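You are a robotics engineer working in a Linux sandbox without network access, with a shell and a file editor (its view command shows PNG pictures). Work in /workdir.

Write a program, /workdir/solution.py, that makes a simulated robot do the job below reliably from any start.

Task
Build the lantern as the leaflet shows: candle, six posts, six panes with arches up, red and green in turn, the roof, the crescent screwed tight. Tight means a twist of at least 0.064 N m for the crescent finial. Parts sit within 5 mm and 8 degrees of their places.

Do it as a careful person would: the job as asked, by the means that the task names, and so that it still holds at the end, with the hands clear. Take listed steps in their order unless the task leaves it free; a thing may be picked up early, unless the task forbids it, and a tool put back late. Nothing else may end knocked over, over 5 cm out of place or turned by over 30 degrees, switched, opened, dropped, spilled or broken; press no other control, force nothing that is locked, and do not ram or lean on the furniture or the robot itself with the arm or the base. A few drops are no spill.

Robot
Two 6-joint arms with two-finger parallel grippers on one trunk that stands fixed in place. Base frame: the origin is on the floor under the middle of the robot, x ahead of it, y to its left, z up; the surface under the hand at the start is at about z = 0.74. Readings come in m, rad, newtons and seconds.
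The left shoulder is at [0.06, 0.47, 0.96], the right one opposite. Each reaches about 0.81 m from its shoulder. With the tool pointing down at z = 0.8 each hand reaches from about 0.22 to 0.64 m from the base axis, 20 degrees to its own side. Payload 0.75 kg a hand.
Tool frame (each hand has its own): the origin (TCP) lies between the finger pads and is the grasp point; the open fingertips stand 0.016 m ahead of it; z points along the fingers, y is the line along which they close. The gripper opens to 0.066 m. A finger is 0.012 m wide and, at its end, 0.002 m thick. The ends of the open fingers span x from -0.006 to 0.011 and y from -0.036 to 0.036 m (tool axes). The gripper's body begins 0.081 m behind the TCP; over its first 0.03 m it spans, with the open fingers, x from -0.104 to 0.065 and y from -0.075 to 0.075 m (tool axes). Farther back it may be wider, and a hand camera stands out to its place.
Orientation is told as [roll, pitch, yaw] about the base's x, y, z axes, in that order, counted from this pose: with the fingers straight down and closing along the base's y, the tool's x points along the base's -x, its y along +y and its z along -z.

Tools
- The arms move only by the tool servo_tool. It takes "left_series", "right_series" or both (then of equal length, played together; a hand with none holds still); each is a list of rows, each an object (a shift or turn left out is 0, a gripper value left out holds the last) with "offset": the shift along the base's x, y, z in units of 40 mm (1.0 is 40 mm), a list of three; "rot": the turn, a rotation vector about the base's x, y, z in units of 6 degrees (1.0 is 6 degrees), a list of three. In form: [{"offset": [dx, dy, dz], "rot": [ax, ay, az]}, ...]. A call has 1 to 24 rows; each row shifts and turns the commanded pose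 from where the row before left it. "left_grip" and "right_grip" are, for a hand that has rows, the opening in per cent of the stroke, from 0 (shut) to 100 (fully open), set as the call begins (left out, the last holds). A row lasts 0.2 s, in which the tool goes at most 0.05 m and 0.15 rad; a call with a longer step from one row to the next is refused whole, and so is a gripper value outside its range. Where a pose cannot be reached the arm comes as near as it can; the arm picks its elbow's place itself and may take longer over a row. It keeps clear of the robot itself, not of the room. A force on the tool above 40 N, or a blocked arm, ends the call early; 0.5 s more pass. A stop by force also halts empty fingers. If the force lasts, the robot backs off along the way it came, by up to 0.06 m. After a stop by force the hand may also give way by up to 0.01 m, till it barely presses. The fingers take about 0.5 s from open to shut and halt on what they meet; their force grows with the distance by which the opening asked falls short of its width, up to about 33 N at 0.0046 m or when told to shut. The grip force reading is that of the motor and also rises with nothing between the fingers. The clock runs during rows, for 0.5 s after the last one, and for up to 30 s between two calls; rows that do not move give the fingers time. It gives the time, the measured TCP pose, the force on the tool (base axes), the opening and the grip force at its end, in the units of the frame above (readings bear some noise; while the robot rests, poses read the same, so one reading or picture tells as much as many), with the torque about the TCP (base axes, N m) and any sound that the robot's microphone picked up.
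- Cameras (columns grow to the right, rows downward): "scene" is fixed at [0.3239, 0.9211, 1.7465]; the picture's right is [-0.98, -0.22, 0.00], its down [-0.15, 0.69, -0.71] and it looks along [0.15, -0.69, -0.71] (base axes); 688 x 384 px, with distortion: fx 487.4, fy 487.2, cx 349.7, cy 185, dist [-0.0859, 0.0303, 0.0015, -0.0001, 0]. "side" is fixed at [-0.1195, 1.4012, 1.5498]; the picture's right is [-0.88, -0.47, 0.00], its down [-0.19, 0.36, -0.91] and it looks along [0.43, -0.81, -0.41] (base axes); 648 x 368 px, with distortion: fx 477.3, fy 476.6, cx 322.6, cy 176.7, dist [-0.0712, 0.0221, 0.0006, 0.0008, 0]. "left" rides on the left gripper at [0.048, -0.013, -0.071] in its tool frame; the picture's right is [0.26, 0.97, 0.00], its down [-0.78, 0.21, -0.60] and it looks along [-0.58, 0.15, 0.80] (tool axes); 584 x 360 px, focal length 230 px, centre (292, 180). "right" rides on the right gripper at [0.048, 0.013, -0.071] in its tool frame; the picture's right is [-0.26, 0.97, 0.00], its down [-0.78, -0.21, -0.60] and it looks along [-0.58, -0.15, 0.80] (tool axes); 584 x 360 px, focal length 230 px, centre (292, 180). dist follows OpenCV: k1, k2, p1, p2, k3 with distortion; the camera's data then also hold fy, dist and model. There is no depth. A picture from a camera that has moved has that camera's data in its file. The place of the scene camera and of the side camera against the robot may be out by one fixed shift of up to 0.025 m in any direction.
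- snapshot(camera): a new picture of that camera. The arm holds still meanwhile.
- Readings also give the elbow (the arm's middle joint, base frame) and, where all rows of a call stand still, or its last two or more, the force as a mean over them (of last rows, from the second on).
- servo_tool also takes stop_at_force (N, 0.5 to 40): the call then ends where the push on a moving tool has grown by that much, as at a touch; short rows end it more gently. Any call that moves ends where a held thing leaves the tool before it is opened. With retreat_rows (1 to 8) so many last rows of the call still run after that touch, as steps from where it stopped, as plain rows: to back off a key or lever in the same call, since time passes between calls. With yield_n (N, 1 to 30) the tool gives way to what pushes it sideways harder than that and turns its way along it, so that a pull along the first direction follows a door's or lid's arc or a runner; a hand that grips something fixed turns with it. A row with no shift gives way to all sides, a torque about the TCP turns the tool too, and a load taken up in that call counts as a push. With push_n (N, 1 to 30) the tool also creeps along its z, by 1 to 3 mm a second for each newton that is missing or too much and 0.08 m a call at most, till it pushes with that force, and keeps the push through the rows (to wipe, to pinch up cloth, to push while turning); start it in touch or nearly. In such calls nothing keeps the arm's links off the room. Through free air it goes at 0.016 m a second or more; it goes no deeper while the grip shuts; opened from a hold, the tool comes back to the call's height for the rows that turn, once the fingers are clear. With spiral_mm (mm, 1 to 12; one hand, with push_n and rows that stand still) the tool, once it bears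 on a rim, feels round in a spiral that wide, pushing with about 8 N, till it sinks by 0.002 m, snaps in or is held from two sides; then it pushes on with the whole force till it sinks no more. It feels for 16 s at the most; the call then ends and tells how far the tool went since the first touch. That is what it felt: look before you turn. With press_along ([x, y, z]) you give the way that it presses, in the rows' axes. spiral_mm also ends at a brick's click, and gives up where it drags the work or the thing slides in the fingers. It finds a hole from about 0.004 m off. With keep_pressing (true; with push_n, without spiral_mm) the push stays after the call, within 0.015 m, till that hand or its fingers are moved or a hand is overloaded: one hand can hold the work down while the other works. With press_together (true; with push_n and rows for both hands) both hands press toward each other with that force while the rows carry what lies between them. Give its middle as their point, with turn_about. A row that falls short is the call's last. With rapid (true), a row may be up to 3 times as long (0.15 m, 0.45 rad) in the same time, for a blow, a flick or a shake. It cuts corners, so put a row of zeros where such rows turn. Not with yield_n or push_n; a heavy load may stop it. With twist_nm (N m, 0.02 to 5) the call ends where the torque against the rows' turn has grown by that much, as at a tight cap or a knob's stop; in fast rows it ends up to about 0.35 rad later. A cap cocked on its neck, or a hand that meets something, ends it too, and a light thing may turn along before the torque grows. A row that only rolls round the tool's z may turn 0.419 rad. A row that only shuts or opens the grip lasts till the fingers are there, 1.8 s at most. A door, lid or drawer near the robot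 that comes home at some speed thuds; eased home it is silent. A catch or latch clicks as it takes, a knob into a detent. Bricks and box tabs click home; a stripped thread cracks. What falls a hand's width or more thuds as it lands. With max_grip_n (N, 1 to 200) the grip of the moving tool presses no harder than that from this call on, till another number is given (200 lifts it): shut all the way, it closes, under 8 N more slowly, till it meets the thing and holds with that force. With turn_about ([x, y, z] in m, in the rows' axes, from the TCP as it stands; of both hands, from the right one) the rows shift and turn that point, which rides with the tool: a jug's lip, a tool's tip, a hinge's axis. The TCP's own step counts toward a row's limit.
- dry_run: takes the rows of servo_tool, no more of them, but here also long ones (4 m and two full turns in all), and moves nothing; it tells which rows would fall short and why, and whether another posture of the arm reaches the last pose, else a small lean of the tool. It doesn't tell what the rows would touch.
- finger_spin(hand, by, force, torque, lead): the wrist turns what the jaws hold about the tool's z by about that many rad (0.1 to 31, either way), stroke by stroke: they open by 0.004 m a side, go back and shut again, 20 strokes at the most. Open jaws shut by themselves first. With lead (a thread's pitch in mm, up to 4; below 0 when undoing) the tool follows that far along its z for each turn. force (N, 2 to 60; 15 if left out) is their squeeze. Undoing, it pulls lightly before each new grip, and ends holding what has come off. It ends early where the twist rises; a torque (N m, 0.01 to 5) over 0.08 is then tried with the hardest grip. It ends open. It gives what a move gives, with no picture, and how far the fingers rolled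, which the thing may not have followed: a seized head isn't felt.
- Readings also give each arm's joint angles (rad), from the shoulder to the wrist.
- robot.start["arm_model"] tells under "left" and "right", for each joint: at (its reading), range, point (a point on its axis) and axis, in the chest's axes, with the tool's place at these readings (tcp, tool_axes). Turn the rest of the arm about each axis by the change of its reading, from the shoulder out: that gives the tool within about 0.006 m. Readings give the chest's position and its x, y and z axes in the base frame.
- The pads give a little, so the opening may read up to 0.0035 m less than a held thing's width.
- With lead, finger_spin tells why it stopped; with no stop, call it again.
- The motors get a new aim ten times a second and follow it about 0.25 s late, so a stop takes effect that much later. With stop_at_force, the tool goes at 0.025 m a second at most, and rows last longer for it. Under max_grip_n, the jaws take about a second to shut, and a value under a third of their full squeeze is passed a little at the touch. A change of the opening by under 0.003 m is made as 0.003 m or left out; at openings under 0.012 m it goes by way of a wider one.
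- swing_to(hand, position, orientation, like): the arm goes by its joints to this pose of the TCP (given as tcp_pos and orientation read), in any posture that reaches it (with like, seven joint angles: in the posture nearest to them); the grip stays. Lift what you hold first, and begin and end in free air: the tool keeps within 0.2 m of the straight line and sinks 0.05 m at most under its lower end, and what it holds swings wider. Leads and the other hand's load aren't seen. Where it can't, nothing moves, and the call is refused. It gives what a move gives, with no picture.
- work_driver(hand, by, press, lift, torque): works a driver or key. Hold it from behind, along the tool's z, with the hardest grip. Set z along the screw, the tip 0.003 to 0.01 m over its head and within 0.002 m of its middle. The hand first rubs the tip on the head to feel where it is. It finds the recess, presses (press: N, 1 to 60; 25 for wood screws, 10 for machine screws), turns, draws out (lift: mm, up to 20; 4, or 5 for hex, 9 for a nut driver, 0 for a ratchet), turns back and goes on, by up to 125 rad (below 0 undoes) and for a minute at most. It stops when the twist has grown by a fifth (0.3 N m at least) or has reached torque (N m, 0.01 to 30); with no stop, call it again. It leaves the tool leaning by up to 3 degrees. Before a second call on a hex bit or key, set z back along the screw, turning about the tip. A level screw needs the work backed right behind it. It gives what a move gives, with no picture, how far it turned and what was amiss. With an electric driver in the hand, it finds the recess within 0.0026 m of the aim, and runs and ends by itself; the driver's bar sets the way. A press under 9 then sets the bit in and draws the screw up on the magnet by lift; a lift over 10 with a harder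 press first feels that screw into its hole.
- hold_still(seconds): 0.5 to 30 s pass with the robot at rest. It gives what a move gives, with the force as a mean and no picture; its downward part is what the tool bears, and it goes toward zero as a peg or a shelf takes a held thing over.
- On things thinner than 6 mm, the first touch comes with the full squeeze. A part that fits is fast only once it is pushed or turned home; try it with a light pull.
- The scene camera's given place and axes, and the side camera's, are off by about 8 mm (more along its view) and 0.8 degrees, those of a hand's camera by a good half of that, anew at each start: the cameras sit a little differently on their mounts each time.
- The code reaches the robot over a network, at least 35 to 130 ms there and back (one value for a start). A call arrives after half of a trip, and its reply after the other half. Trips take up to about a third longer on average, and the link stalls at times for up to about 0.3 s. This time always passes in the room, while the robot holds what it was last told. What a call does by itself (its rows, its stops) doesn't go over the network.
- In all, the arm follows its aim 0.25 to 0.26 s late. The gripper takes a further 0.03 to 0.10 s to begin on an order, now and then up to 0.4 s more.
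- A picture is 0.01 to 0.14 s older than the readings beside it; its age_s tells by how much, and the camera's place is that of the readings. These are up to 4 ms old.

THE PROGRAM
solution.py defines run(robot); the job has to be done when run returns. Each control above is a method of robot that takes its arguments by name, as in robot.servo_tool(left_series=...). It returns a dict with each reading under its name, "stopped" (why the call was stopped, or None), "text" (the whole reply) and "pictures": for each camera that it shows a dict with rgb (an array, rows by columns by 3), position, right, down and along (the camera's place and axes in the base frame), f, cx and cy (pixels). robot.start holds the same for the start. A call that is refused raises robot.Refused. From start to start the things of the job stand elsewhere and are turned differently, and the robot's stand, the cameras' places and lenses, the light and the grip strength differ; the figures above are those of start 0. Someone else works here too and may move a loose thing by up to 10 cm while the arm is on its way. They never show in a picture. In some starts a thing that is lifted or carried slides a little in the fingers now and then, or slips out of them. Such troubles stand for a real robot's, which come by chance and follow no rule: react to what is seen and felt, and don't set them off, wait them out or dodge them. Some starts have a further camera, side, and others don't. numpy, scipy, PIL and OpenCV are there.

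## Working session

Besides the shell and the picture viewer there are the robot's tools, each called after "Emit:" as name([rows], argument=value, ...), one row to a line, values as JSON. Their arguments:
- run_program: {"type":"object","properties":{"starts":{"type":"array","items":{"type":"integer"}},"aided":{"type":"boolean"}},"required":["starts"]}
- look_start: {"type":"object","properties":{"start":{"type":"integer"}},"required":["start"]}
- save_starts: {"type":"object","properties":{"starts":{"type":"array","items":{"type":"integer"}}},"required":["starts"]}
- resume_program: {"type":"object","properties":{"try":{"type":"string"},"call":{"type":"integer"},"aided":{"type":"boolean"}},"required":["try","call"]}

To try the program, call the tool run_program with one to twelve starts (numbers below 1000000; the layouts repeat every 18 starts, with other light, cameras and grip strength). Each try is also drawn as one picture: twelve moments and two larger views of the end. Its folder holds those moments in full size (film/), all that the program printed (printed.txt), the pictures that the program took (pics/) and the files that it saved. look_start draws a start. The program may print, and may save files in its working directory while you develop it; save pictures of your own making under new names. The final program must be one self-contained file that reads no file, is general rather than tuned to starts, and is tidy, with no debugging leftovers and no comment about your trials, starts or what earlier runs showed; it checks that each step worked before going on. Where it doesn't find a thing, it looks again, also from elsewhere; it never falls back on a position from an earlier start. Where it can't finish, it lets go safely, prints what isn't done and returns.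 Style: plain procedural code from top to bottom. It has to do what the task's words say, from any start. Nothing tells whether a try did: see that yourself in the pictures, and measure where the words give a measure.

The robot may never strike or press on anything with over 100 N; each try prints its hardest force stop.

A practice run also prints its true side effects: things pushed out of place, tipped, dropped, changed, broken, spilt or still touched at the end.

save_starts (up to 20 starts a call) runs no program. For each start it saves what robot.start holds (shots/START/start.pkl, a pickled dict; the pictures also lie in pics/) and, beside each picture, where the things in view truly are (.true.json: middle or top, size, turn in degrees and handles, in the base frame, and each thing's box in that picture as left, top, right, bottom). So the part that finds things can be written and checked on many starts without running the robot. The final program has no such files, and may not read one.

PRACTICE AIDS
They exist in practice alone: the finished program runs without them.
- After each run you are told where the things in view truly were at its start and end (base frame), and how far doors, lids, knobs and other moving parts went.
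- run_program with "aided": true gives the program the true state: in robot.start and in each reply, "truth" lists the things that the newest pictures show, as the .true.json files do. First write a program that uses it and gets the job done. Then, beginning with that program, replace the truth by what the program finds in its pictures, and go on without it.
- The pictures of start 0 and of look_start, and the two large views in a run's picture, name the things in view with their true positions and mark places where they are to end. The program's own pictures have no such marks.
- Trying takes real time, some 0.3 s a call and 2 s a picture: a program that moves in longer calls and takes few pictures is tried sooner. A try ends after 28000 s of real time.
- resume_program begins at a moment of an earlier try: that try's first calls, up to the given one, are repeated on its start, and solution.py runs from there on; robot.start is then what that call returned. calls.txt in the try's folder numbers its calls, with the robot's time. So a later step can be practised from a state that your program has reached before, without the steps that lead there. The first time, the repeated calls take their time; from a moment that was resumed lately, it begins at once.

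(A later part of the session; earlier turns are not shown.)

View /workdir/tmp/g_scene0.png

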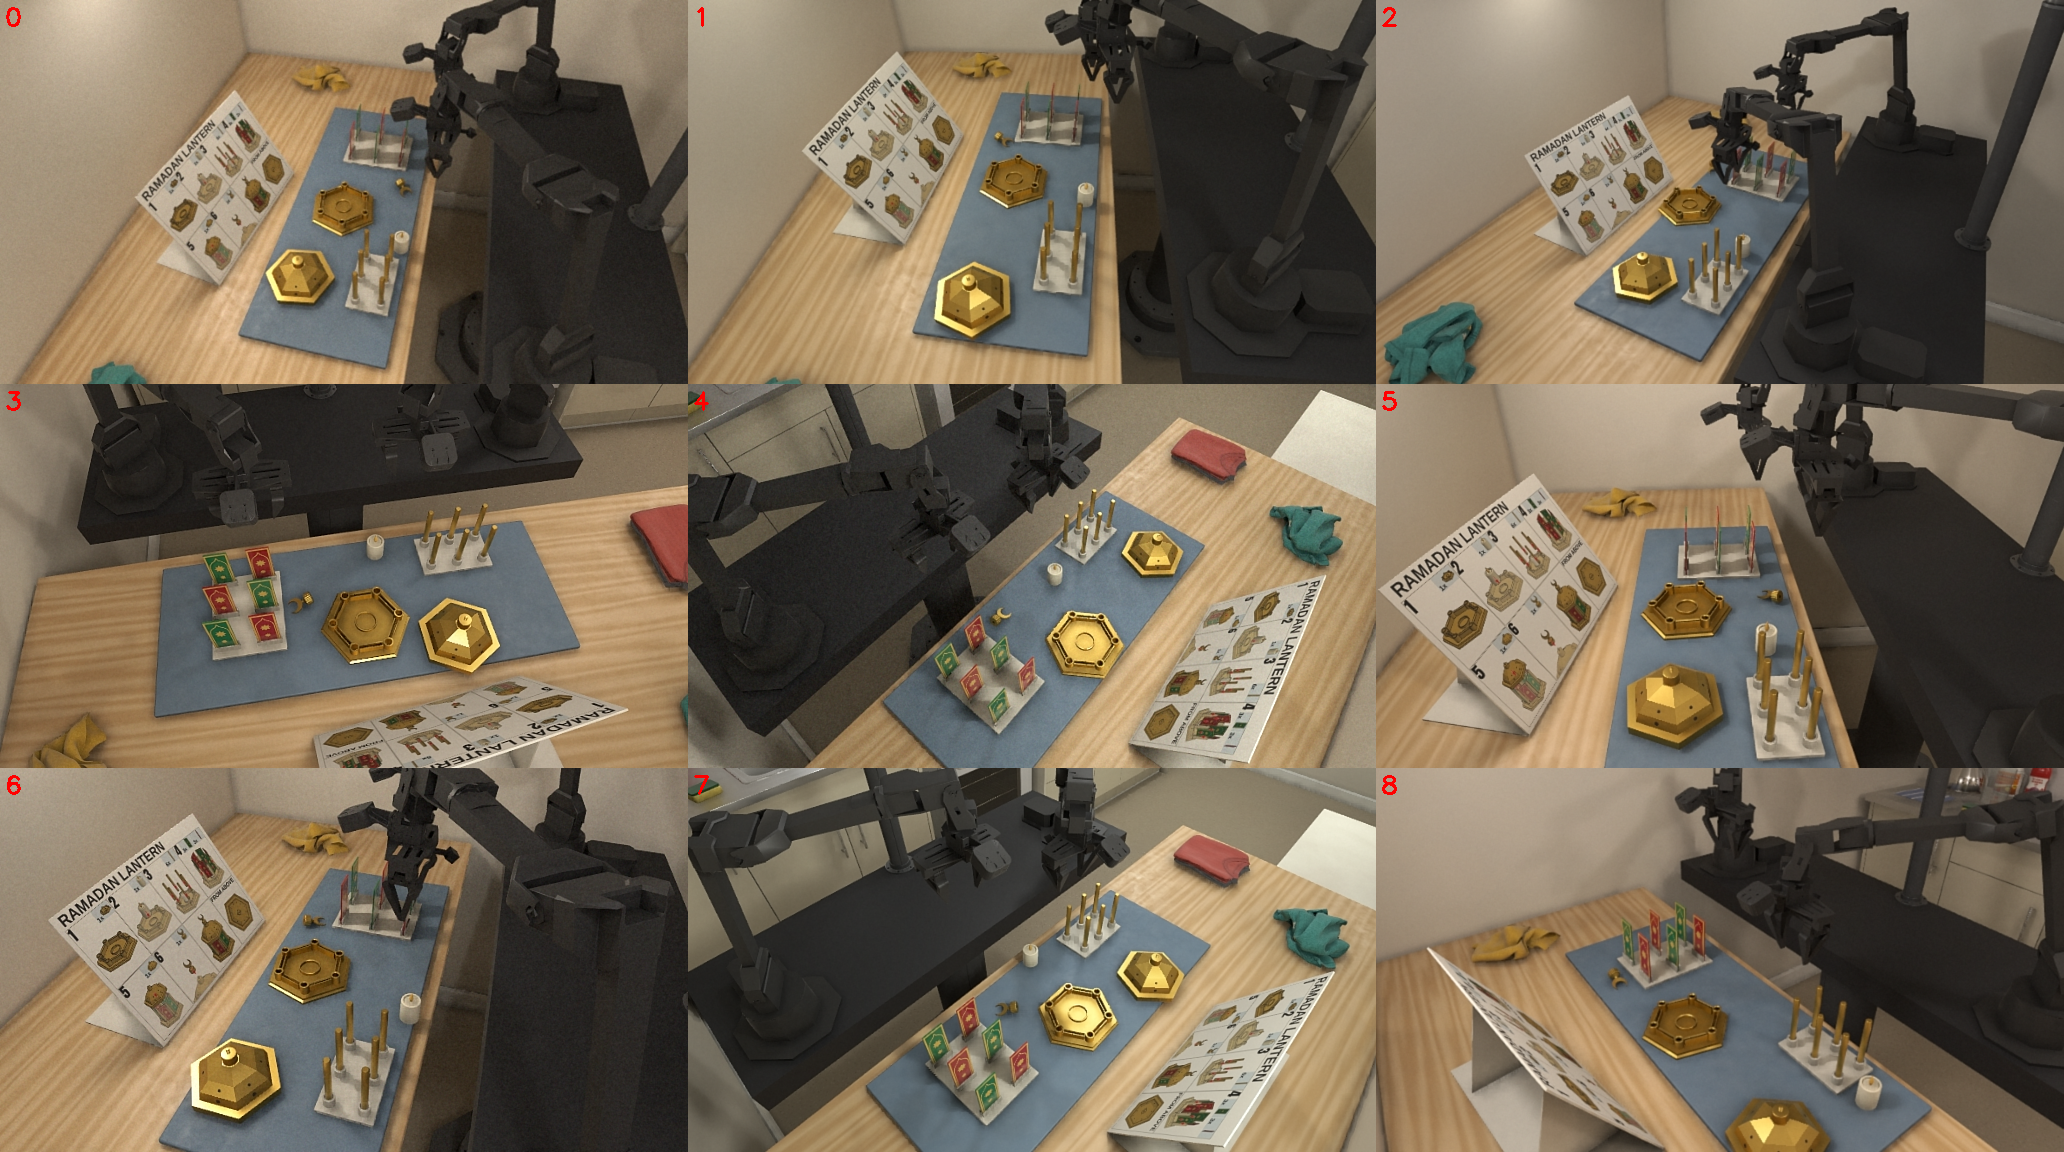

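View /workdir/tmp/g_left0.png

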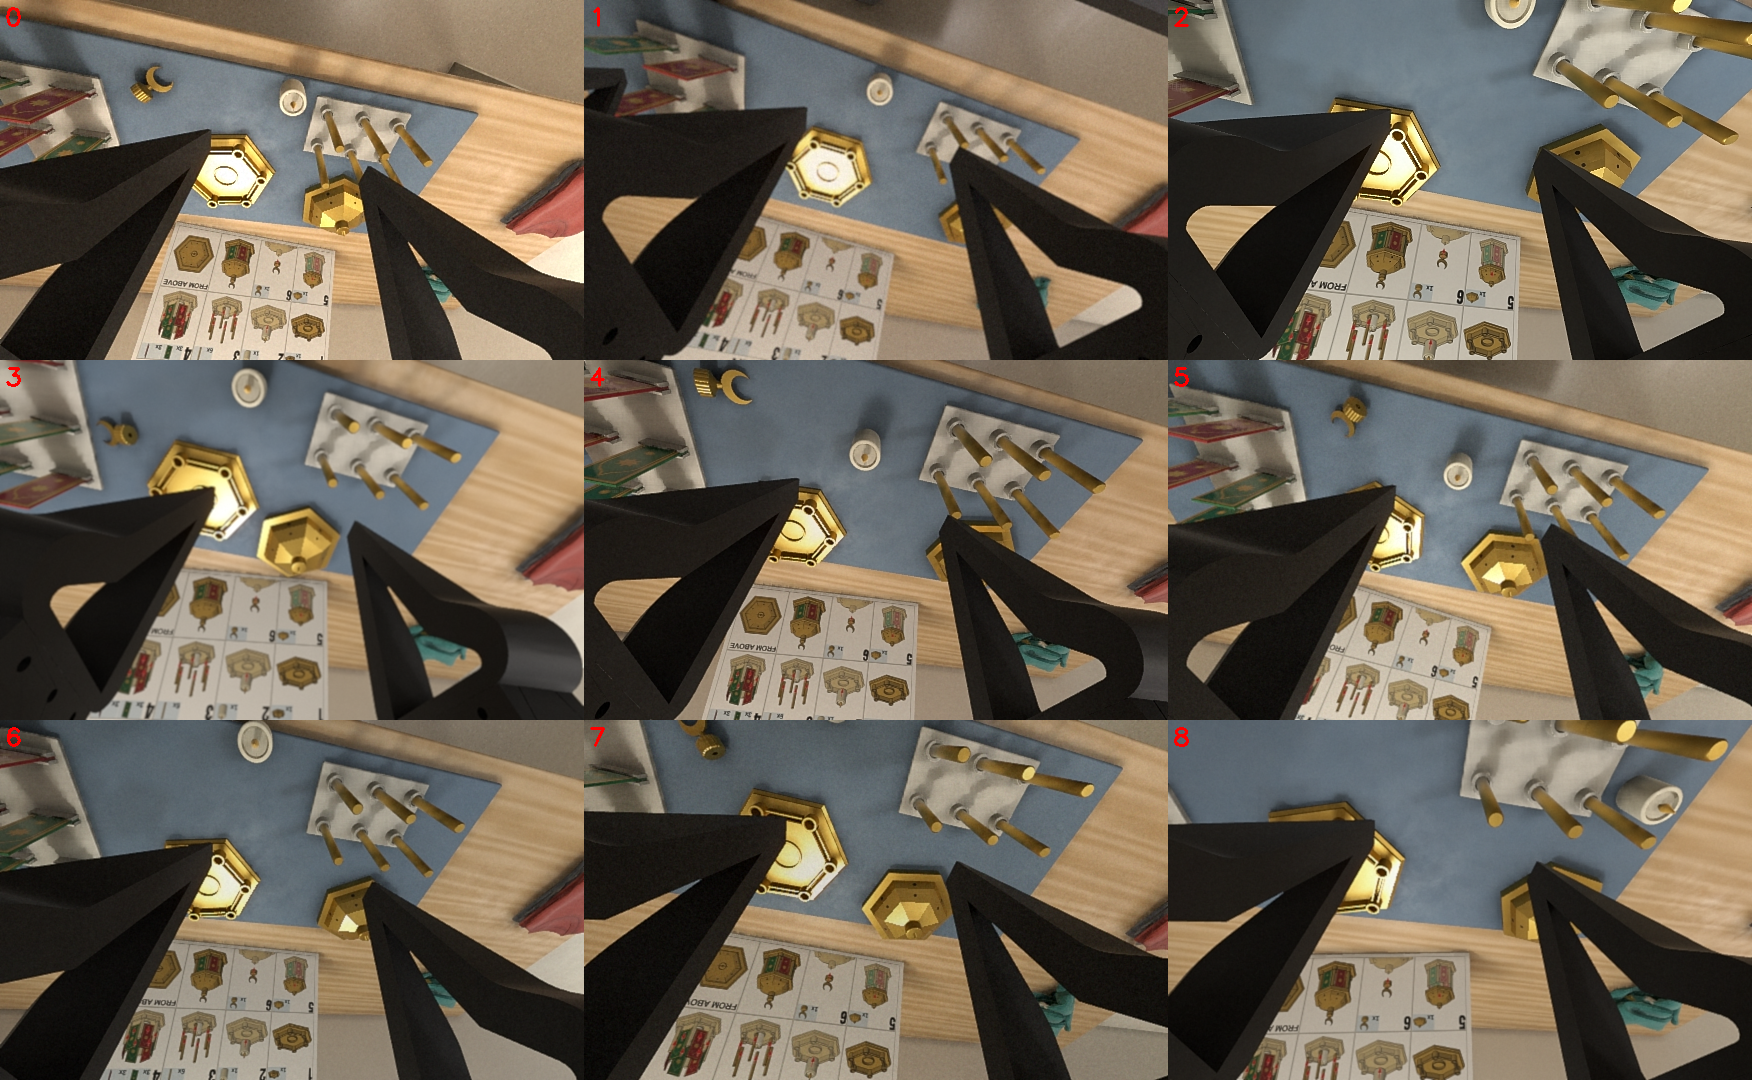

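```bash
cd /workdir; python3 - <<'E'
import cv2,numpy as np
im=cv2.imread('shots/5/pics/000_scene.png')
cv2.imwrite('tmp/a.png',cv2.resize(im[80:384,0:470],None,fx=3.5,fy=3.5,interpolation=cv2.INTER_CUBIC))
E
python3 - <<'E'
import pickle,numpy as np
from scipy.spatial.transform import Rotation as Rot
np.set_printoptions(precision=4,suppress=True,linewidth=200)
for i in range(18):
    s=pickle.load(open(f'/workdir/shots/{i}/start.pkl','rb'))
    for h in ['left','right']:
        p=s['pictures'][h]
        R=Rot.from_euler('xyz',s[h+'_orientation']).as_matrix()@np.diag([-1,1,-1])
        t=R.T@(p['position']-np.array(s[h+'_tcp_pos']))
        print(i,h,t,R.T@p['right'],R.T@p['along'],p['f'],p['cx'],p['cy'],p.get('dist'), np.array(s['arm_model'][h]['point'][1]), s['chest position'])
E
```

```text
0 left [ 0.0471 -0.0133 -0.0708] [0.2565 0.9665 0.0005] [-0.5761  0.1525  0.803 ] 229.5 292.0 180.0 None [0.06 0.47 0.  ] [-0.0, 0.0002, 0.9599]
0 right [ 0.0493  0.012  -0.0709] [-0.2567  0.9664  0.0001] [-0.5767 -0.1531  0.8025] 229.5 292.0 180.0 None [ 0.06 -0.47  0.  ] [-0.0, 0.0002, 0.9599]
1 left [ 0.0488 -0.0127 -0.0712] [0.2554 0.9668 0.0001] [-0.5767  0.1523  0.8026] 229.5 292.0 180.0 None [0.06 0.47 0.  ] [0.0002, -0.0, 0.9601]
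1 right [ 0.0465  0.0134 -0.0697] [-0.2568  0.9664  0.0006] [-0.5763 -0.1536  0.8027] 229.5 292.0 180.0 None [ 0.06 -0.47  0.  ] [0.0002, -0.0, 0.9601]
2 left [ 0.0479 -0.0115 -0.0707] [ 0.2586  0.966  -0.0012] [-0.5761  0.1551  0.8025] 229.5 292.0 180.0 None [0.06 0.47 0.  ] [0.0001, 0.0001, 0.9601]
2 right [ 0.047   0.0115 -0.0708] [-0.2549  0.9669 -0.0016] [-0.5758 -0.1503  0.8037] 229.5 292.0 180.0 None [ 0.06 -0.47  0.  ] [0.0001, 0.0001, 0.9601]
3 left [ 0.0477 -0.0135 -0.0705] [0.2563 0.9666 0.0018] [-0.578   0.1517  0.8019] 229.5 292.0 180.0 None [0.06 0.47 0.  ] [-0.0, -0.0001, 0.9601]
3 right [ 0.0493  0.0128 -0.0711] [-0.2569  0.9664  0.0001] [-0.5767 -0.1534  0.8024] 229.5 292.0 180.0 None [ 0.06 -0.47  0.  ] [-0.0, -0.0001, 0.9601]
4 left [ 0.0469 -0.0126 -0.071 ] [0.2581 0.9662 0.0001] [-0.5757  0.1537  0.8031] 229.5 292.0 180.0 None [0.06 0.47 0.  ] [-0.0, -0.0002, 0.9601]
4 right [ 0.0485  0.0116 -0.0709] [-0.2548  0.9669 -0.0003] [-0.5764 -0.1516  0.803 ] 229.5 292.0 180.0 None [ 0.06 -0.47  0.  ] [-0.0, -0.0002, 0.9601]
5 left [ 0.048  -0.0117 -0.0706] [ 0.2578  0.9662 -0.0003] [-0.5758  0.1538  0.803 ] 229.5 292.0 180.0 None [0.06 0.47 0.  ] [0.0, -0.0002, 0.96]
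5 right [ 0.047   0.0119 -0.071 ] [-0.2558  0.9667 -0.0003] [-0.5766 -0.1522  0.8027] 229.5 292.0 180.0 None [ 0.06 -0.47  0.  ] [0.0, -0.0002, 0.96]
6 left [ 0.0482 -0.0113 -0.0706] [ 0.2556  0.9668 -0.0009] [-0.5767  0.1532  0.8025] 229.5 292.0 180.0 None [0.06 0.47 0.  ] [-0.0, 0.0001, 0.9601]
6 right [ 0.047  0.012 -0.071] [-0.2562  0.9666 -0.0022] [-0.5768 -0.151   0.8029] 229.5 292.0 180.0 None [ 0.06 -0.47  0.  ] [-0.0, 0.0001, 0.9601]
7 left [ 0.0469 -0.0129 -0.0705] [0.2563 0.9665 0.0025] [-0.5771  0.151   0.8025] 229.5 292.0 180.0 None [0.06 0.47 0.  ] [-0.0, 0.0, 0.96]
7 right [ 0.0496  0.0121 -0.071 ] [-0.2558  0.9668  0.0021] [-0.5771 -0.1544  0.8019] 229.5 292.0 180.0 None [ 0.06 -0.47  0.  ] [-0.0, 0.0, 0.96]
8 left [ 0.0488 -0.0137 -0.0705] [0.2562 0.9666 0.0007] [-0.578   0.1525  0.8016] 229.5 292.0 180.0 None [0.06 0.47 0.  ] [-0.0001, -0.0001, 0.96]
8 right [ 0.0487  0.014  -0.0708] [-0.2567  0.9665  0.0003] [-0.5772 -0.1536  0.802 ] 229.5 292.0 180.0 None [ 0.06 -0.47  0.  ] [-0.0001, -0.0001, 0.96]
9 left [ 0.0489 -0.0127 -0.0708] [0.2577 0.9662 0.0013] [-0.5763  0.1526  0.8028] 229.5 292.0 180.0 None [0.06 0.47 0.  ] [0.0002, 0.0001, 0.96]
9 right [ 0.0474  0.0133 -0.071 ] [-0.2556  0.9668  0.0021] [-0.5757 -0.154   0.8029] 229.5 292.0 180.0 None [ 0.06 -0.47  0.  ] [0.0002, 0.0001, 0.96]
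10 left [ 0.0469 -0.0133 -0.0705] [0.2554 0.9668 0.0009] [-0.5762  0.1515  0.8032] 229.5 292.0 180.0 None [0.06 0.47 0.  ] [0.0001, -0.0001, 0.9599]
10 right [ 0.0495  0.0124 -0.071 ] [-0.257   0.9665  0.0002] [-0.5766 -0.1536  0.8024] 229.5 292.0 180.0 None [ 0.06 -0.47  0.  ] [0.0001, -0.0001, 0.9599]
11 left [ 0.0477 -0.0114 -0.0709] [0.2566 0.9666 0.0004] [-0.5765  0.1527  0.8027] 229.5 292.0 180.0 None [0.06 0.47 0.  ] [-0.0002, 0.0001, 0.9601]
11 right [ 0.0472  0.0117 -0.0707] [-0.2566  0.9666  0.0001] [-0.5764 -0.153   0.8028] 229.5 292.0 180.0 None [ 0.06 -0.47  0.  ] [-0.0002, 0.0001, 0.9601]
12 left [ 0.0473 -0.0134 -0.0708] [0.2561 0.9667 0.0015] [-0.5769  0.1515  0.8026] 229.5 292.0 180.0 None [0.06 0.47 0.  ] [-0.0, -0.0, 0.9601]
12 right [ 0.0493  0.0126 -0.0709] [-0.2566  0.9665 -0.0005] [-0.5776 -0.153   0.8018] 229.5 292.0 180.0 None [ 0.06 -0.47  0.  ] [-0.0, -0.0, 0.9601]
13 left [ 0.0488 -0.0133 -0.0708] [0.2552 0.9669 0.0011] [-0.5793  0.1519  0.801 ] 229.5 292.0 180.0 None [0.06 0.47 0.  ] [0.0001, -0.0002, 0.9599]
13 right [ 0.048   0.0139 -0.0709] [-0.2571  0.9664 -0.0006] [-0.5789 -0.1535  0.8008] 229.5 292.0 180.0 None [ 0.06 -0.47  0.  ] [0.0001, -0.0002, 0.9599]
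14 left [ 0.0463 -0.0116 -0.0681] [ 0.2571  0.9664 -0.0014] [-0.5762  0.1545  0.8026] 229.5 292.0 180.0 None [0.06 0.47 0.  ] [-0.0, -0.0001, 0.9599]
14 right [ 0.0469  0.0127 -0.0708] [-0.2562  0.9666 -0.0022] [-0.5768 -0.1511  0.8028] 229.5 292.0 180.0 None [ 0.06 -0.47  0.  ] [-0.0, -0.0001, 0.9599]
15 left [ 0.0468 -0.0129 -0.0707] [ 0.2575  0.9662 -0.0013] [-0.5759  0.1545  0.8028] 229.5 292.0 180.0 None [0.06 0.47 0.  ] [0.0, -0.0001, 0.96]
15 right [ 0.0487  0.0118 -0.0711] [-0.2557  0.9667 -0.0009] [-0.575  -0.1514  0.804 ] 229.5 292.0 180.0 None [ 0.06 -0.47  0.  ] [0.0, -0.0001, 0.96]
16 left [ 0.048  -0.014  -0.0707] [0.2558 0.9666 0.0001] [-0.5774  0.1528  0.8019] 229.5 292.0 180.0 None [0.06 0.47 0.  ] [-0.0002, -0.0, 0.96]
16 right [ 0.0494  0.0134 -0.0707] [-0.2557  0.9668  0.0003] [-0.5778 -0.1531  0.8018] 229.5 292.0 180.0 None [ 0.06 -0.47  0.  ] [-0.0002, -0.0, 0.96]
17 left [ 0.0467 -0.0125 -0.0707] [ 0.2571  0.9664 -0.001 ] [-0.5762  0.154   0.8027] 229.5 292.0 180.0 None [0.06 0.47 0.  ] [0.0002, 0.0001, 0.9603]
17 right [ 0.0486  0.0118 -0.0707] [-0.2562  0.9666  0.0006] [-0.5759 -0.153   0.803 ] 229.5 292.0 180.0 None [ 0.06 -0.47  0.  ] [0.0002, 0.0001, 0.9603]
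```

View /workdir/tmp/a.png

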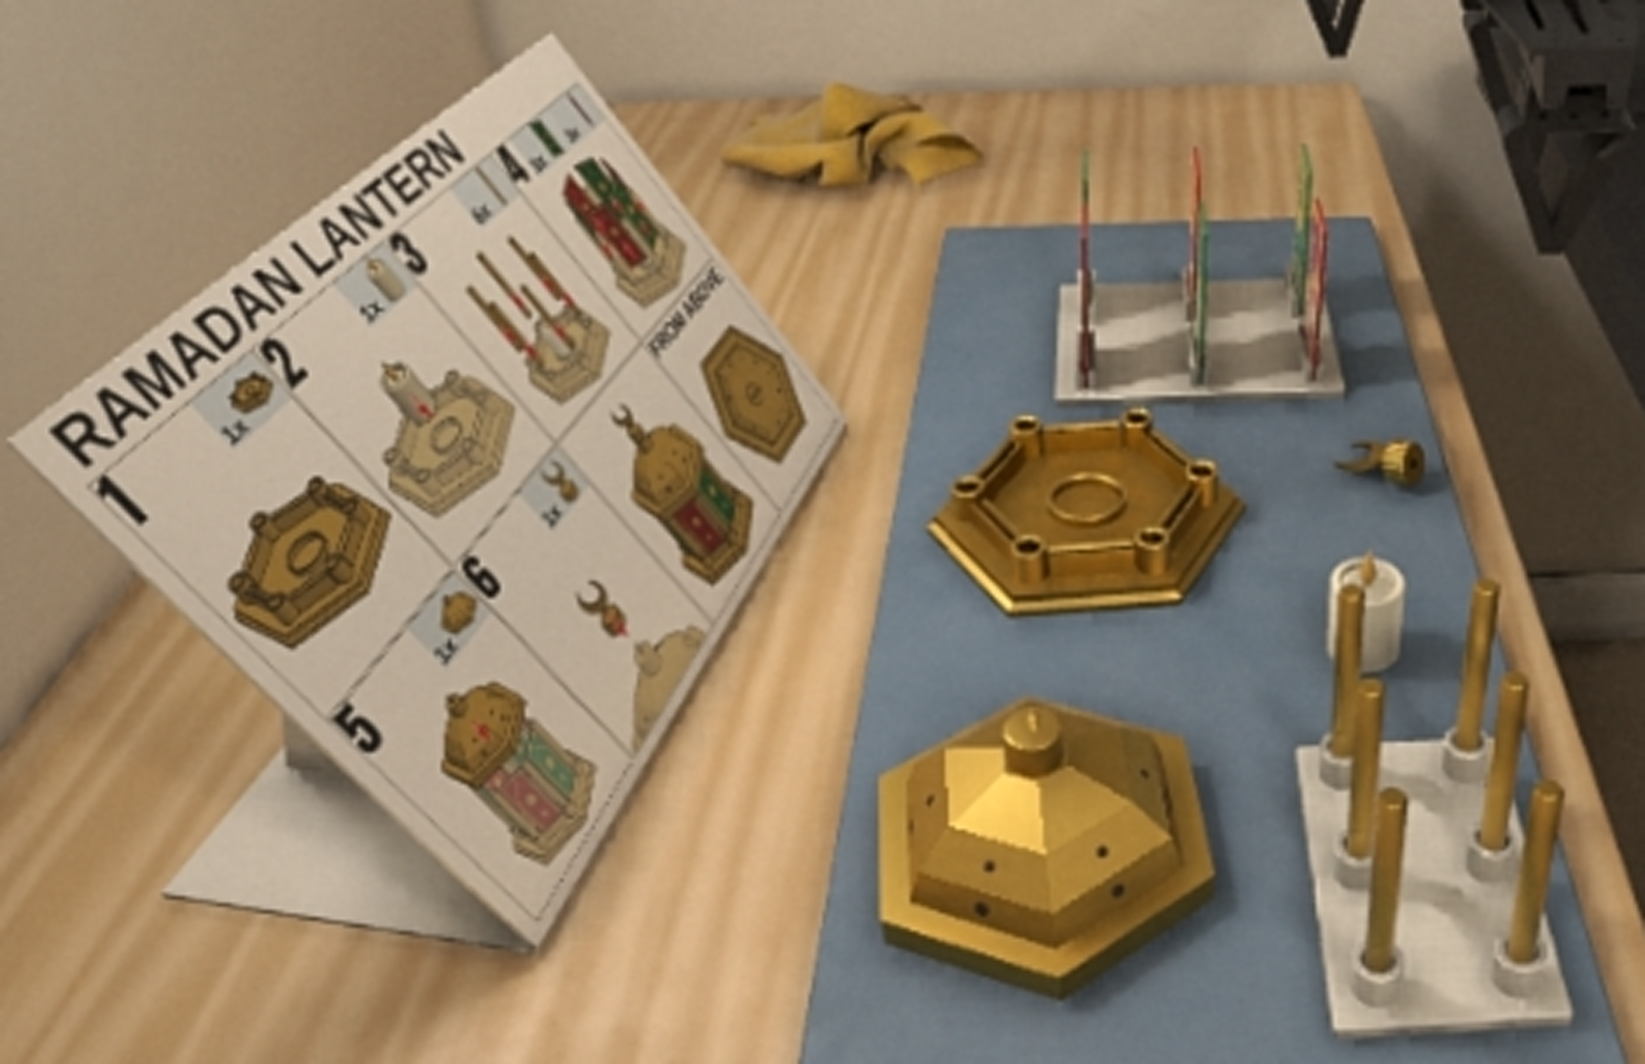

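```bash
cd /workdir; cat > solution.py <<'E'
import os, time, pickle, numpy as np
from scipy.spatial.transform import Rotation as Rot
def run(robot):
    print(os.getcwd(), os.listdir('.'))
    print([a for a in dir(robot) if not a.startswith('_')])
    print(robot.start.get('truth'))
    t=time.time()
    r=robot.servo_tool(left_series=[{"offset":[0.5,0,0]}]*2)
    print(time.time()-t, r.keys(), list(r['pictures']), r['text'])
    t=time.time()
    r=robot.snapshot(camera='left')
    print(time.time()-t, r.keys(), list(r['pictures']), r['text'])
    print(r.get('truth'))
    t=time.time()
    r=robot.hold_still(seconds=1)
    print(time.time()-t, r.keys(), list(r['pictures']), r['text'])
    r=robot.dry_run(left_series=[{"offset":[5,0,0]},{"offset":[5,0,0]},{"offset":[5,0,0]}])
    print(r)
    r=robot.servo_tool(left_series=[{}]*2,left_grip=0)
    print(r['text'])
    r=robot.snapshot(camera='left')
    pickle.dump(r,open('test.pkl','wb'))
E
```

```text
(no output)
```

Emit:
run_program(starts=[0], aided=true)

```text
start 0: the program ran to its end; ended at 4 s after 6 calls; force stops 0; side effects: none; picture: runs/002_start0/film.png
truly, at the start (base frame, m): lantern base middle [0.56, 0.064, 0.768], turned -80.0 degrees; battery candle middle [0.387, 0.159, 0.785], turned -122.0 degrees; brass post middle [0.406, 0.338, 0.817], turned -91.0 degrees; red pane middle [0.435, -0.15, 0.816], turned -91.0 degrees; brass post middle [0.406, 0.278, 0.817], turned -91.0 degrees; green pane middle [0.51, -0.15, 0.816], turned -91.0 degrees; brass post middle [0.405, 0.218, 0.817], turned -91.0 degrees; red pane middle [0.585, -0.151, 0.816], turned -91.0 degrees; brass post middle [0.466, 0.337, 0.817], turned -91.0 degrees; green pane middle [0.434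, -0.235, 0.816], turned -91.0 degrees; brass post middle [0.466, 0.277, 0.817], turned -91.0 degrees; red pane middle [0.509, -0.235, 0.816], turned -91.0 degrees; brass post middle [0.465, 0.217, 0.817], turned -91.0 degrees; green pane middle [0.584, -0.236, 0.816], turned -91.0 degrees; lantern roof middle [0.611, 0.302, 0.796], turned 69.0 degrees; crescent finial middle [0.411, -0.042, 0.761], turned -140.0 degrees
truly, at the end (base frame, m): lantern base middle [0.56, 0.064, 0.768], turned -80.0 degrees; battery candle middle [0.387, 0.159, 0.785], turned -122.0 degrees; brass post middle [0.406, 0.338, 0.817], turned -91.0 degrees; red pane middle [0.435, -0.15, 0.816], turned -91.0 degrees; brass post middle [0.406, 0.278, 0.817], turned -91.0 degrees; green pane middle [0.51, -0.15, 0.816], turned -91.0 degrees; brass post middle [0.405, 0.218, 0.817], turned -91.0 degrees; red pane middle [0.585, -0.151, 0.816], turned -91.0 degrees; brass post middle [0.466, 0.337, 0.817], turned -91.0 degrees; green pane middle [0.434, -0.235, 0.816], turned -91.0 degrees; brass post middle [0.466, 0.277, 0.817], turned -91.0 degrees; red pane middle [0.509, -0.235, 0.816], turned -91.0 degrees; brass post middle [0.465, 0.217, 0.817], turned -91.0 degrees; green pane middle [0.584, -0.236, 0.816], turned -91.0 degrees; lantern roof middle [0.611, 0.302, 0.796], turned 69.0 degrees; crescent finial middle [0.411, -0.042, 0.761], turned -140.0 degrees
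12, 0.115], 'yaw': -91.0, 'tilt': 0, 'foot_top_z': [0.76, 0.875]}, {'name': 'green pane', 'centre': [0.51, -0.15, 0.816], 'size': [0.047, 0.003, 0.112], 'yaw': -91.0, 'tilt': 2, 'foot_top_z': [0.76, 0.872]}, {'name': 'brass post', 'centre': [0.405, 0.218, 0.817], 'size': [0.012, 0.012, 0.115], 'yaw': -91.0, 'tilt': 0, 'foot_top_z': [0.76, 0.875]}, {'name': 'red pane', 'centre': [0.585, -0.151, 0.816], 'size': [0.047, 0.003, 0.112], 'yaw': -91.0, 'tilt': 2, 'foot_top_z': [0.76, 0.872]}, {'name': 'brass post', 'centre': [0.466, 0.337, 0.817], 'size': [0.012, 0.012, 0.115], 'yaw': -91.0, 'tilt': 0, 'foot_top_z': [0.76, 0.875]}, {'name': 'green pane', 'centre': [0.434, -0.235, 0.816], 'size': [0.047, 0.003, 0.112], 'yaw': -91.0, 'tilt': 2, 'foot_top_z': [0.76, 0.872]}, {'name': 'brass post', 'centre': [0.466, 0.277, 0.817], 'size': [0.012, 0.012, 0.115], 'yaw': -91.0, 'tilt': 0, 'foot_top_z': [0.76, 0.875]}, {'name': 'red pane', 'centre': [0.509, -0.235, 0.816], 'size': [0.047, 0.003, 0.112], 'yaw': -91.0, 'tilt': 2, 'foot_top_z': [0.76, 0.872]}, {'name': 'brass post', 'centre': [0.465, 0.217, 0.817], 'size': [0.012, 0.012, 0.115], 'yaw': -91.0, 'tilt': 0, 'foot_top_z': [0.76, 0.875]}, {'name': 'green pane', 'centre': [0.584, -0.236, 0.816], 'size': [0.047, 0.003, 0.112], 'yaw': -91.0, 'tilt': 2, 'foot_top_z': [0.76, 0.872]}, {'name': 'lantern roof', 'centre': [0.611, 0.302, 0.796], 'size': [0.169, 0.146, 0.088], 'yaw': 69.0, 'tilt': 0, 'foot_top_z': [0.752, 0.84]}, {'name': 'crescent finial', 'centre': [0.411, -0.042, 0.761], 'size': [0.034, 0.027, 0.054], 'yaw': -140.0, 'tilt': 107, 'foot_top_z': [0.741, 0.782]}], 'pictures': {}}
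time_s: 4.1
left_tcp_pos: [0.3642, 0.1414, 1.0498]
left_orientation: [0.002, 0.0, 0.0]
left_ft_force: [0.8, -1.2, 4.9]
left_mean force: [-3.13, 3.11, -0.49]
left_moment: [0.21, 0.14, 0.03]
left_gripper_width: 0.0
left_grasp_force: 25.7
left_joint angles: [0.824, 0.312, 0.0, 1.185, 0.0, 1.648, 0.822]
left_elbow: [0.1611, 0.3611, 1.227]
right_tcp_pos: [0.3346, -0.115, 1.0314]
right_orientation: [-0.011, 0.009, 0.002]
right_ft_force: [1.7, 2.2, 1.3]
right_mean force: [1.94, 2.98, 2.14]
right_moment: [-0.2, 0.07, -0.04]
right_gripper_width: 0.066
right_grasp_force: 0.2
right_joint angles: [0.913, 0.323, 0.0, 1.23, 0.002, 1.602, 0.909]
right_elbow: [0.1531, -0.3499, 1.2259]
left joints allow a turn about the tool's z of: [3.84, -2.094]
chest position: [-0.0, 0.0002, 0.9599]
chest axes: [[1.0, 0.0, 0.0], [0.0, 1.0, 0.0], [0.0, 0.0, 1.0]]
```

```bash
cd /workdir; ls -R runs/002_start0 | head -40; ls; cat runs/002_start0/calls.txt; cut -c1-600 runs/002_start0/printed.txt | grep -v -E "^(right|chest|left_(joint|elbow|moment))"
```

```text
runs/002_start0:
calls.txt
film
film.png
pics
printed.txt
solution.py
test.pkl

runs/002_start0/film:
00_0s.png
01_0s.png
02_0s.png
03_0s.png
04_0s.png
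05_0s.png
06_4s.png
07_4s.png
08_4s.png
09_4s.png
10_4s.png
11_4s.png

runs/002_start0/pics:
000_left.json
000_left.png
000_right.json
000_right.png
000_scene.json
000_scene.png
000_side.json
000_side.png
002_left.json
002_left.png
006_left.json
006_left.png
pics
runs
shots
solution.py
start0
tmp
1 1.0 s servo_tool
2 1.1 s snapshot
3 2.6 s hold_still
4 2.7 s dry_run
5 4.1 s servo_tool
6 4.2 s snapshot
/workdir/runs/002_start0 ['.link', 'solution.py', 'printed.txt', 'pics']
['Refused', 'start']
[{'name': 'lantern base', 'centre': [0.56, 0.064, 0.768], 'size': [0.188, 0.163, 0.032], 'yaw': -80.0, 'tilt': 0, 'foot_top_z': [0.752, 0.784]}, {'name': 'battery candle', 'centre': [0.387, 0.159, 0.785], 'size': [0.038, 0.038, 0.066], 'yaw': -122.0, 'tilt': 0, 'foot_top_z': [0.752, 0.818]}, {'name': 'brass post', 'centre': [0.406, 0.338, 0.817], 'size': [0.012, 0.012, 0.115], 'yaw': -91.0, 'tilt': 0, 'foot_top_z': [0.76, 0.875]}, {'name': 'red pane', 'centre': [0.435, -0.15, 0.816], 'size': [0.047, 0.003, 0.112], 'yaw': -91.0, 'tilt': 2, 'foot_top_z': [0.76, 0.872]}, {'name': 'brass post', 'c
0.5853166580200195 dict_keys(['stopped', 'text', 'time_s', 'left_tcp_pos', 'left_orientation', 'left_ft_force', 'left_moment', 'left_gripper_width', 'left_grasp_force', 'left_joint angles', 'left_elbow', 'right_tcp_pos', 'right_orientation', 'right_ft_force', 'right_moment', 'right_gripper_width', 'right_grasp_force', 'right_joint angles', 'right_elbow', "left joints allow a turn about the tool's z of", 'chest position', 'chest axes', 'truth', 'pictures']) [] time_s: 1.0
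left_tcp_pos: [0.3621, 0.1419, 1.0495]
left_orientation: [0.003, 0.004, -0.002]
left_ft_force: [-9.4, 8.7, -5.6]
left_gripper_width: 0.066
left_grasp_force: 0.0
left joints allow a turn about the tool's z of: [3.84, -2.094]
0.3954451084136963 dict_keys(['stopped', 'text', 'taken', 'truth', 'pictures']) ['left'] taken
[{'name': 'lantern base', 'centre': [0.56, 0.064, 0.768], 'size': [0.188, 0.163, 0.032], 'yaw': -80.0, 'tilt': 0, 'foot_top_z': [0.752, 0.784]}, {'name': 'battery candle', 'centre': [0.387, 0.159, 0.785], 'size': [0.038, 0.038, 0.066], 'yaw': -122.0, 'tilt': 0, 'foot_top_z': [0.752, 0.818]}, {'name': 'brass post', 'centre': [0.406, 0.338, 0.817], 'size': [0.012, 0.012, 0.115], 'yaw': -91.0, 'tilt': 0, 'foot_top_z': [0.76, 0.875]}, {'name': 'red pane', 'centre': [0.435, -0.15, 0.816], 'size': [0.047, 0.003, 0.112], 'yaw': -91.0, 'tilt': 2, 'foot_top_z': [0.76, 0.872]}, {'name': 'brass post', 'c
0.8405106067657471 dict_keys(['stopped', 'text', 'time_s', 'left_tcp_pos', 'left_orientation', 'left_ft_force', 'left_mean force', 'left_moment', 'left_gripper_width', 'left_grasp_force', 'left_joint angles', 'left_elbow', 'right_tcp_pos', 'right_orientation', 'right_ft_force', 'right_mean force', 'right_moment', 'right_gripper_width', 'right_grasp_force', 'right_joint angles', 'right_elbow', 'chest position', 'chest axes', 'truth', 'pictures']) [] time_s: 2.6
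left_tcp_pos: [0.3633, 0.142, 1.0494]
left_orientation: [0.003, 0.004, 0.0]
left_ft_force: [-8.4, 8.8, -4.3]
left_mean force: [-8.63, 8.84, -5.29]
left_gripper_width: 0.066
left_grasp_force: 0.0
{'stopped': None, 'text': 'left hand would fall short: row 1, 2, 3 (row 1: the arm is stretched; short by 0.087 m and 0.0 rad; no clear posture reaches the last pose from here)', 'left hand would fall short': 'row 1, 2, 3 (row 1: the arm is stretched; short by 0.087 m and 0.0 rad; no clear posture reaches the last pose from here)', 'truth': [{'name': 'lantern base', 'centre': [0.56, 0.064, 0.768], 'size': [0.188, 0.163, 0.032], 'yaw': -80.0, 'tilt': 0, 'foot_top_z': [0.752, 0.784]}, {'name': 'battery candle', 'centre': [0.387, 0.159, 0.785], 'size': [0.038, 0.038, 0.066], 'yaw': -122.0, 'tilt'
time_s: 4.1
left_tcp_pos: [0.3642, 0.1414, 1.0498]
left_orientation: [0.002, 0.0, 0.0]
left_ft_force: [0.8, -1.2, 4.9]
left_mean force: [-3.13, 3.11, -0.49]
left_gripper_width: 0.0
left_grasp_force: 25.7
left joints allow a turn about the tool's z of: [3.84, -2.094]
```

```bash
mkdir -p /workdir/dev; cd /workdir; cat > dev/ex.py <<'E'
"""exploration helpers (development only)"""
import numpy as np, pickle, time
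from scipy.spatial.transform import Rotation as Rot
np.set_printoptions(precision=4,suppress=True,linewidth=200)
R0=np.diag([-1.,1,-1])
SH={'left':np.array([.06,.47,.96]),'right':np.array([.06,-.47,.96])}
class X:
    def __init__(s,robot):
        s.rb=robot; s.r=robot.start; s.log=[]; s.n=0
        s.cmd={h:s.pose(h) for h in SH}
    def pose(s,h):
        return np.array(s.r[h+'_tcp_pos']), Rot.from_euler('xyz',s.r[h+'_orientation']).as_matrix()@R0
    def call(s,**k):
        s.r=s.rb.servo_tool(**k)
        if s.r['stopped']: print('STOP',s.r['stopped'])
        return s.r
    def move(s,h,p=None,R=None,grip=None,v=0.035,w=0.13,tail=0,quiet=False,**k):
        p0,Ra=s.cmd[h]
        p=p0 if p is None else np.array(p,float); R=Ra if R is None else R
        d=p-p0; rv=Rot.from_matrix(R@Ra.T).as_rotvec()
        n=max(1,int(np.ceil(max(np.linalg.norm(d)/v,np.linalg.norm(rv)/w))))
        rows=[{'offset':list(d/n/.04),'rot':list(rv/n/np.radians(6))}]*n+[{}]*tail
        if grip is not None: k[h+'_grip']=grip
        while rows:
            s.call(**{h+'_series':rows[:24]},**k); rows=rows[24:]
            if s.r['stopped']: break
        s.cmd[h]=(p,R)
        pm,Rm=s.pose(h)
        if not quiet: print(h,'cmd',p,'err mm',(pm-p)*1e3,'deg',np.degrees(Rot.from_matrix(Rm@R.T).as_rotvec()),'F',s.r[h+'_ft_force'],'w',s.r[h+'_gripper_width'],'q',s.r[h+'_joint angles'])
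        return s.r
    def grip(s,h,g,**k):
        s.call(**{h+'_series':[{}]*2,h+'_grip':g},**k)
        print(h,'grip',g,s.r[h+'_gripper_width'],s.r[h+'_grasp_force'])
    def snap(s,cam,tag=''):
        r=s.rb.snapshot(camera=cam)
        p=r['pictures'][cam]
        s.log.append(dict(cam=cam,tag=tag,pic=p,truth=r.get('truth'),r={k:v for k,v in s.r.items() if k not in('pictures','truth','text')},cmd=dict(s.cmd)))
        return r
    def save(s): pickle.dump(s.log,open('log.pkl','wb'))
def toolR(az,tilt,roll=0):
    """fingers lean by tilt toward azimuth az (deg); roll about tool z"""
    return Rot.from_euler('z',az,degrees=True).as_matrix()@Rot.from_euler('y',-tilt,degrees=True).as_matrix()@R0@Rot.from_euler('z',roll,degrees=True).as_matrix()
def azim(h,p):
    d=np.array(p)-SH[h]; return np.degrees(np.arctan2(d[1],d[0]))
def find(tr,name): return [t for t in tr if t['name']==name]
E
cat > solution.py <<'E'
import sys; sys.path.insert(0,'/workdir/dev')
from ex import *
def run(robot):
    x=X(robot); tr=robot.start['truth']
    B=np.array(find(tr,'lantern base')[0]['centre']); RF=np.array(find(tr,'lantern roof')[0]['centre'])
    F=np.array(find(tr,'crescent finial')[0]['centre']); C=np.array(find(tr,'battery candle')[0]['centre'])
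    x.move('right',[.3,-.3,1.05])
    h='left'
    def view(h,T,az,tilt,roll,d,tag):
        R=toolR(az,tilt,roll)
        p=np.array(T)-R@np.array([0.048,0,-0.071])-d*(R@np.array([-0.26,0,0.966]))
        x.move(h,p,R,tail=2); x.snap(h,tag)
    az=azim(h,B)
    view(h,B,az,15,0,.27,'base')
    view(h,B,az,25,0,.2,'base')
    view(h,B,az,30,0,.15,'base')
    view(h,B+[-.03,.03,0],az,15,0,.14,'base')
    view(h,B+[0,0,0],az,40,0,.19,'base')
    view(h,B,az,20,0,.3,'base')
    view(h,B,az,25,90,.27,'base')
    view(h,B,az,25,170,.27,'base')
    view(h,B,az,25,170,.2,'base')
    view(h,B,az,25,170,.15,'base')
    view(h,B,az,40,170,.14,'base')
    view(h,B,az,25,170,.27,'base')
    view(h,B,az,25,85,.3,'base')
    view(h,B,az,25,0,.32,'base')
    az=azim(h,RF)
    view(h,RF,az,20,0,.3,'roof')
    view(h,RF+[0,0,.02],az,20,0,.2,'roof')
    view(h,RF+[0,0,.04],az,20,0,.125,'roof')
    view(h,RF,az,20,0,.3,'roof')
    x.move(h,[.3,.3,1.05],toolR(0,0))
    h='right'
    az=azim(h,F)
    view(h,F,az,10,0,.3,'fin')
    view(h,F,az,10,0,.2,'fin')
    view(h,F,az,10,0,.125,'fin')
    view(h,F,az,10,0,.3,'fin')
    x.save()
E
```

```text
(no output)
```

Emit:
run_program(starts=[7], aided=true)

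```text
start 7: the program ran to its end; ended at 53 s after 46 calls; force stops 0; side effects: none; picture: runs/003_start7/film.png
truly, at the start (base frame, m): lantern base middle [0.472, -0.009, 0.768], turned -90.0 degrees; battery candle middle [0.278, 0.038, 0.785], turned -101.0 degrees; brass post middle [0.297, 0.28, 0.817], turned -90.0 degrees; red pane middle [0.33, -0.207, 0.816], turned -90.0 degrees; brass post middle [0.297, 0.22, 0.817], turned -90.0 degrees; green pane middle [0.405, -0.207, 0.816], turned -90.0 degrees; brass post middle [0.297, 0.16, 0.817], turned -90.0 degrees; red pane middle [0.48, -0.207, 0.816], turned -90.0 degrees; brass post middle [0.357, 0.28, 0.817], turned -90.0 degrees; green pane middle [0.33, -0.292, 0.816], turned -90.0 degrees; brass post middle [0.357, 0.22, 0.817], turned -90.0 degrees; red pane middle [0.405, -0.292, 0.816], turned -90.0 degrees; brass post middle [0.357, 0.16, 0.817], turned -90.0 degrees; green pane middle [0.48, -0.292, 0.816], turned -90.0 degrees; lantern roof middle [0.533, 0.205, 0.796], turned 100.0 degrees; crescent finial middle [0.339, -0.109, 0.761], turned -47.0 degrees
truly, at the end (base frame, m): lantern base middle [0.472, -0.009, 0.768], turned -90.0 degrees; battery candle middle [0.278, 0.038, 0.785], turned -101.0 degrees; brass post middle [0.297, 0.28, 0.817], turned -90.0 degrees; red pane middle [0.33, -0.207, 0.816], turned -90.0 degrees; brass post middle [0.297, 0.22, 0.817], turned -90.0 degrees; green pane middle [0.405, -0.207, 0.816], turned -90.0 degrees; brass post middle [0.297, 0.16, 0.817], turned -90.0 degrees; red pane middle [0.48, -0.207, 0.816], turned -90.0 degrees; brass post middle [0.357, 0.28, 0.817], turned -90.0 degrees; green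 pane middle [0.33, -0.292, 0.816], turned -90.0 degrees; brass post middle [0.357, 0.22, 0.817], turned -90.0 degrees; red pane middle [0.405, -0.292, 0.816], turned -90.0 degrees; brass post middle [0.357, 0.16, 0.817], turned -90.0 degrees; green pane middle [0.48, -0.292, 0.816], turned -90.0 degrees; lantern roof middle [0.533, 0.205, 0.796], turned 100.0 degrees; crescent finial middle [0.339, -0.109, 0.761], turned -47.0 degrees
[2.2, -0.5, 3.9] w 0.066 q [0.866, 0.613, 0.0, 1.307, -0.021, 0.817, -2.948]
left cmd [0.4452 0.0197 0.8312] err mm [-1.8111  3.7513  6.1696] deg [1.8436 0.825  0.2784] F [0.0, -0.5, 4.0] w 0.066 q [0.866, 0.703, 0.0, 1.312, -0.023, 0.721, -2.944]
left cmd [0.4378 0.0276 0.8099] err mm [-3.9396  4.5734 -6.7676] deg [2.7043 1.2313 0.3509] F [6.5, -7.2, -1.1] w 0.066 q [0.871, 0.656, 0.0, 1.639, -0.112, 0.199, -2.854]
left cmd [0.4355 0.0393 0.9493] err mm [ -4.7316   3.1893 -15.8749] deg [3.9156 1.9496 0.0626] F [-1.3, -0.3, -5.8] w 0.066 q [0.862, 0.531, 0.0, 1.271, -0.023, 0.977, -2.958]
left cmd [0.4328 0.0824 0.9652] err mm [ -0.1139  -0.8891 -13.8951] deg [ 2.1379  3.2772 -0.7912] F [9.8, -10.3, 0.1] w 0.066 q [0.789, 0.415, 0.0, 1.401, 0.058, 0.956, -1.592]
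left cmd [0.3856 0.0915 0.9689] err mm [ -0.1742   2.0195 -10.4338] deg [ 0.8332  1.9596 -0.3943] F [9.2, -9.9, 0.3] w 0.066 q [0.848, 0.258, 0.0, 1.628, 0.03, 0.853, -0.031]
left cmd [0.4431 0.2554 0.9913] err mm [-0.62    0.4444 -5.5441] deg [-0.3041  1.5552 -0.4944] F [7.7, -4.7, -1.1] w 0.066 q [0.499, 0.084, 0.0, 1.752, 0.03, 0.977, -0.03]
left cmd [0.4933 0.2273 0.9295] err mm [-6.9585  5.0347  3.1376] deg [-0.7043  0.7274 -0.3685] F [-8.3, 5.6, 0.6] w 0.066 q [0.499, 0.286, 0.0, 1.66, 0.03, 0.853, -0.031]
left cmd [0.5309 0.2062 0.8881] err mm [-5.0624  3.7024  2.849 ] deg [-0.6477  0.8282 -0.4821] F [-10.1, 6.2, 1.1] w 0.066 q [0.501, 0.48, 0.0, 1.501, 0.03, 0.82, -0.031]
left cmd [0.4431 0.2554 0.9913] err mm [ 1.78    0.8444 -7.0441] deg [-0.3599  1.4551 -0.4954] F [9.4, -5.3, 0.0] w 0.066 q [0.496, 0.091, 0.0, 1.749, 0.03, 0.972, -0.033]
left cmd [0.3  0.3  1.05] err mm [ 6.3 -1.6  0.4] deg [-0.2294 -0.1142 -0.1721] F [6.9, -5.0, 3.2] w 0.066 q [0.607, -0.195, 0.0, 1.819, 0.002, 1.515, 0.602]
right cmd [ 0.2977 -0.1624  0.9713] err mm [-2.0996 -6.2611  2.9335] deg [ 0.1021  0.9239 -0.5418] F [-6.2, -8.1, -2.3] w 0.066 q [0.899, 0.01, 0.0, 1.859, 0.016, 1.108, -0.009]
right cmd [ 0.3236 -0.1289  0.8806] err mm [-3.715  -6.1932  2.6511] deg [ 0.0546  0.9594 -0.2557] F [-6.8, -8.8, 0.5] w 0.066 q [0.904, 0.258, 0.0, 1.854, 0.019, 0.866, -0.014]
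right cmd [ 0.3431 -0.1038  0.8127] err mm [-5.8516 -8.4424  1.4143] deg [-0.0604  0.9055 -0.2181] F [-6.8, -8.5, 1.8] w 0.066 q [0.906, 0.466, 0.0, 1.791, 0.017, 0.723, -0.014]
right cmd [ 0.2977 -0.1624  0.9713] err mm [-1.8996 -3.6611 -7.6665] deg [-0.6949  1.6806  0.1566] F [2.1, 4.0, -4.3] w 0.066 q [0.902, 0.04, 0.0, 1.857, 0.019, 1.1, -0.021]
```

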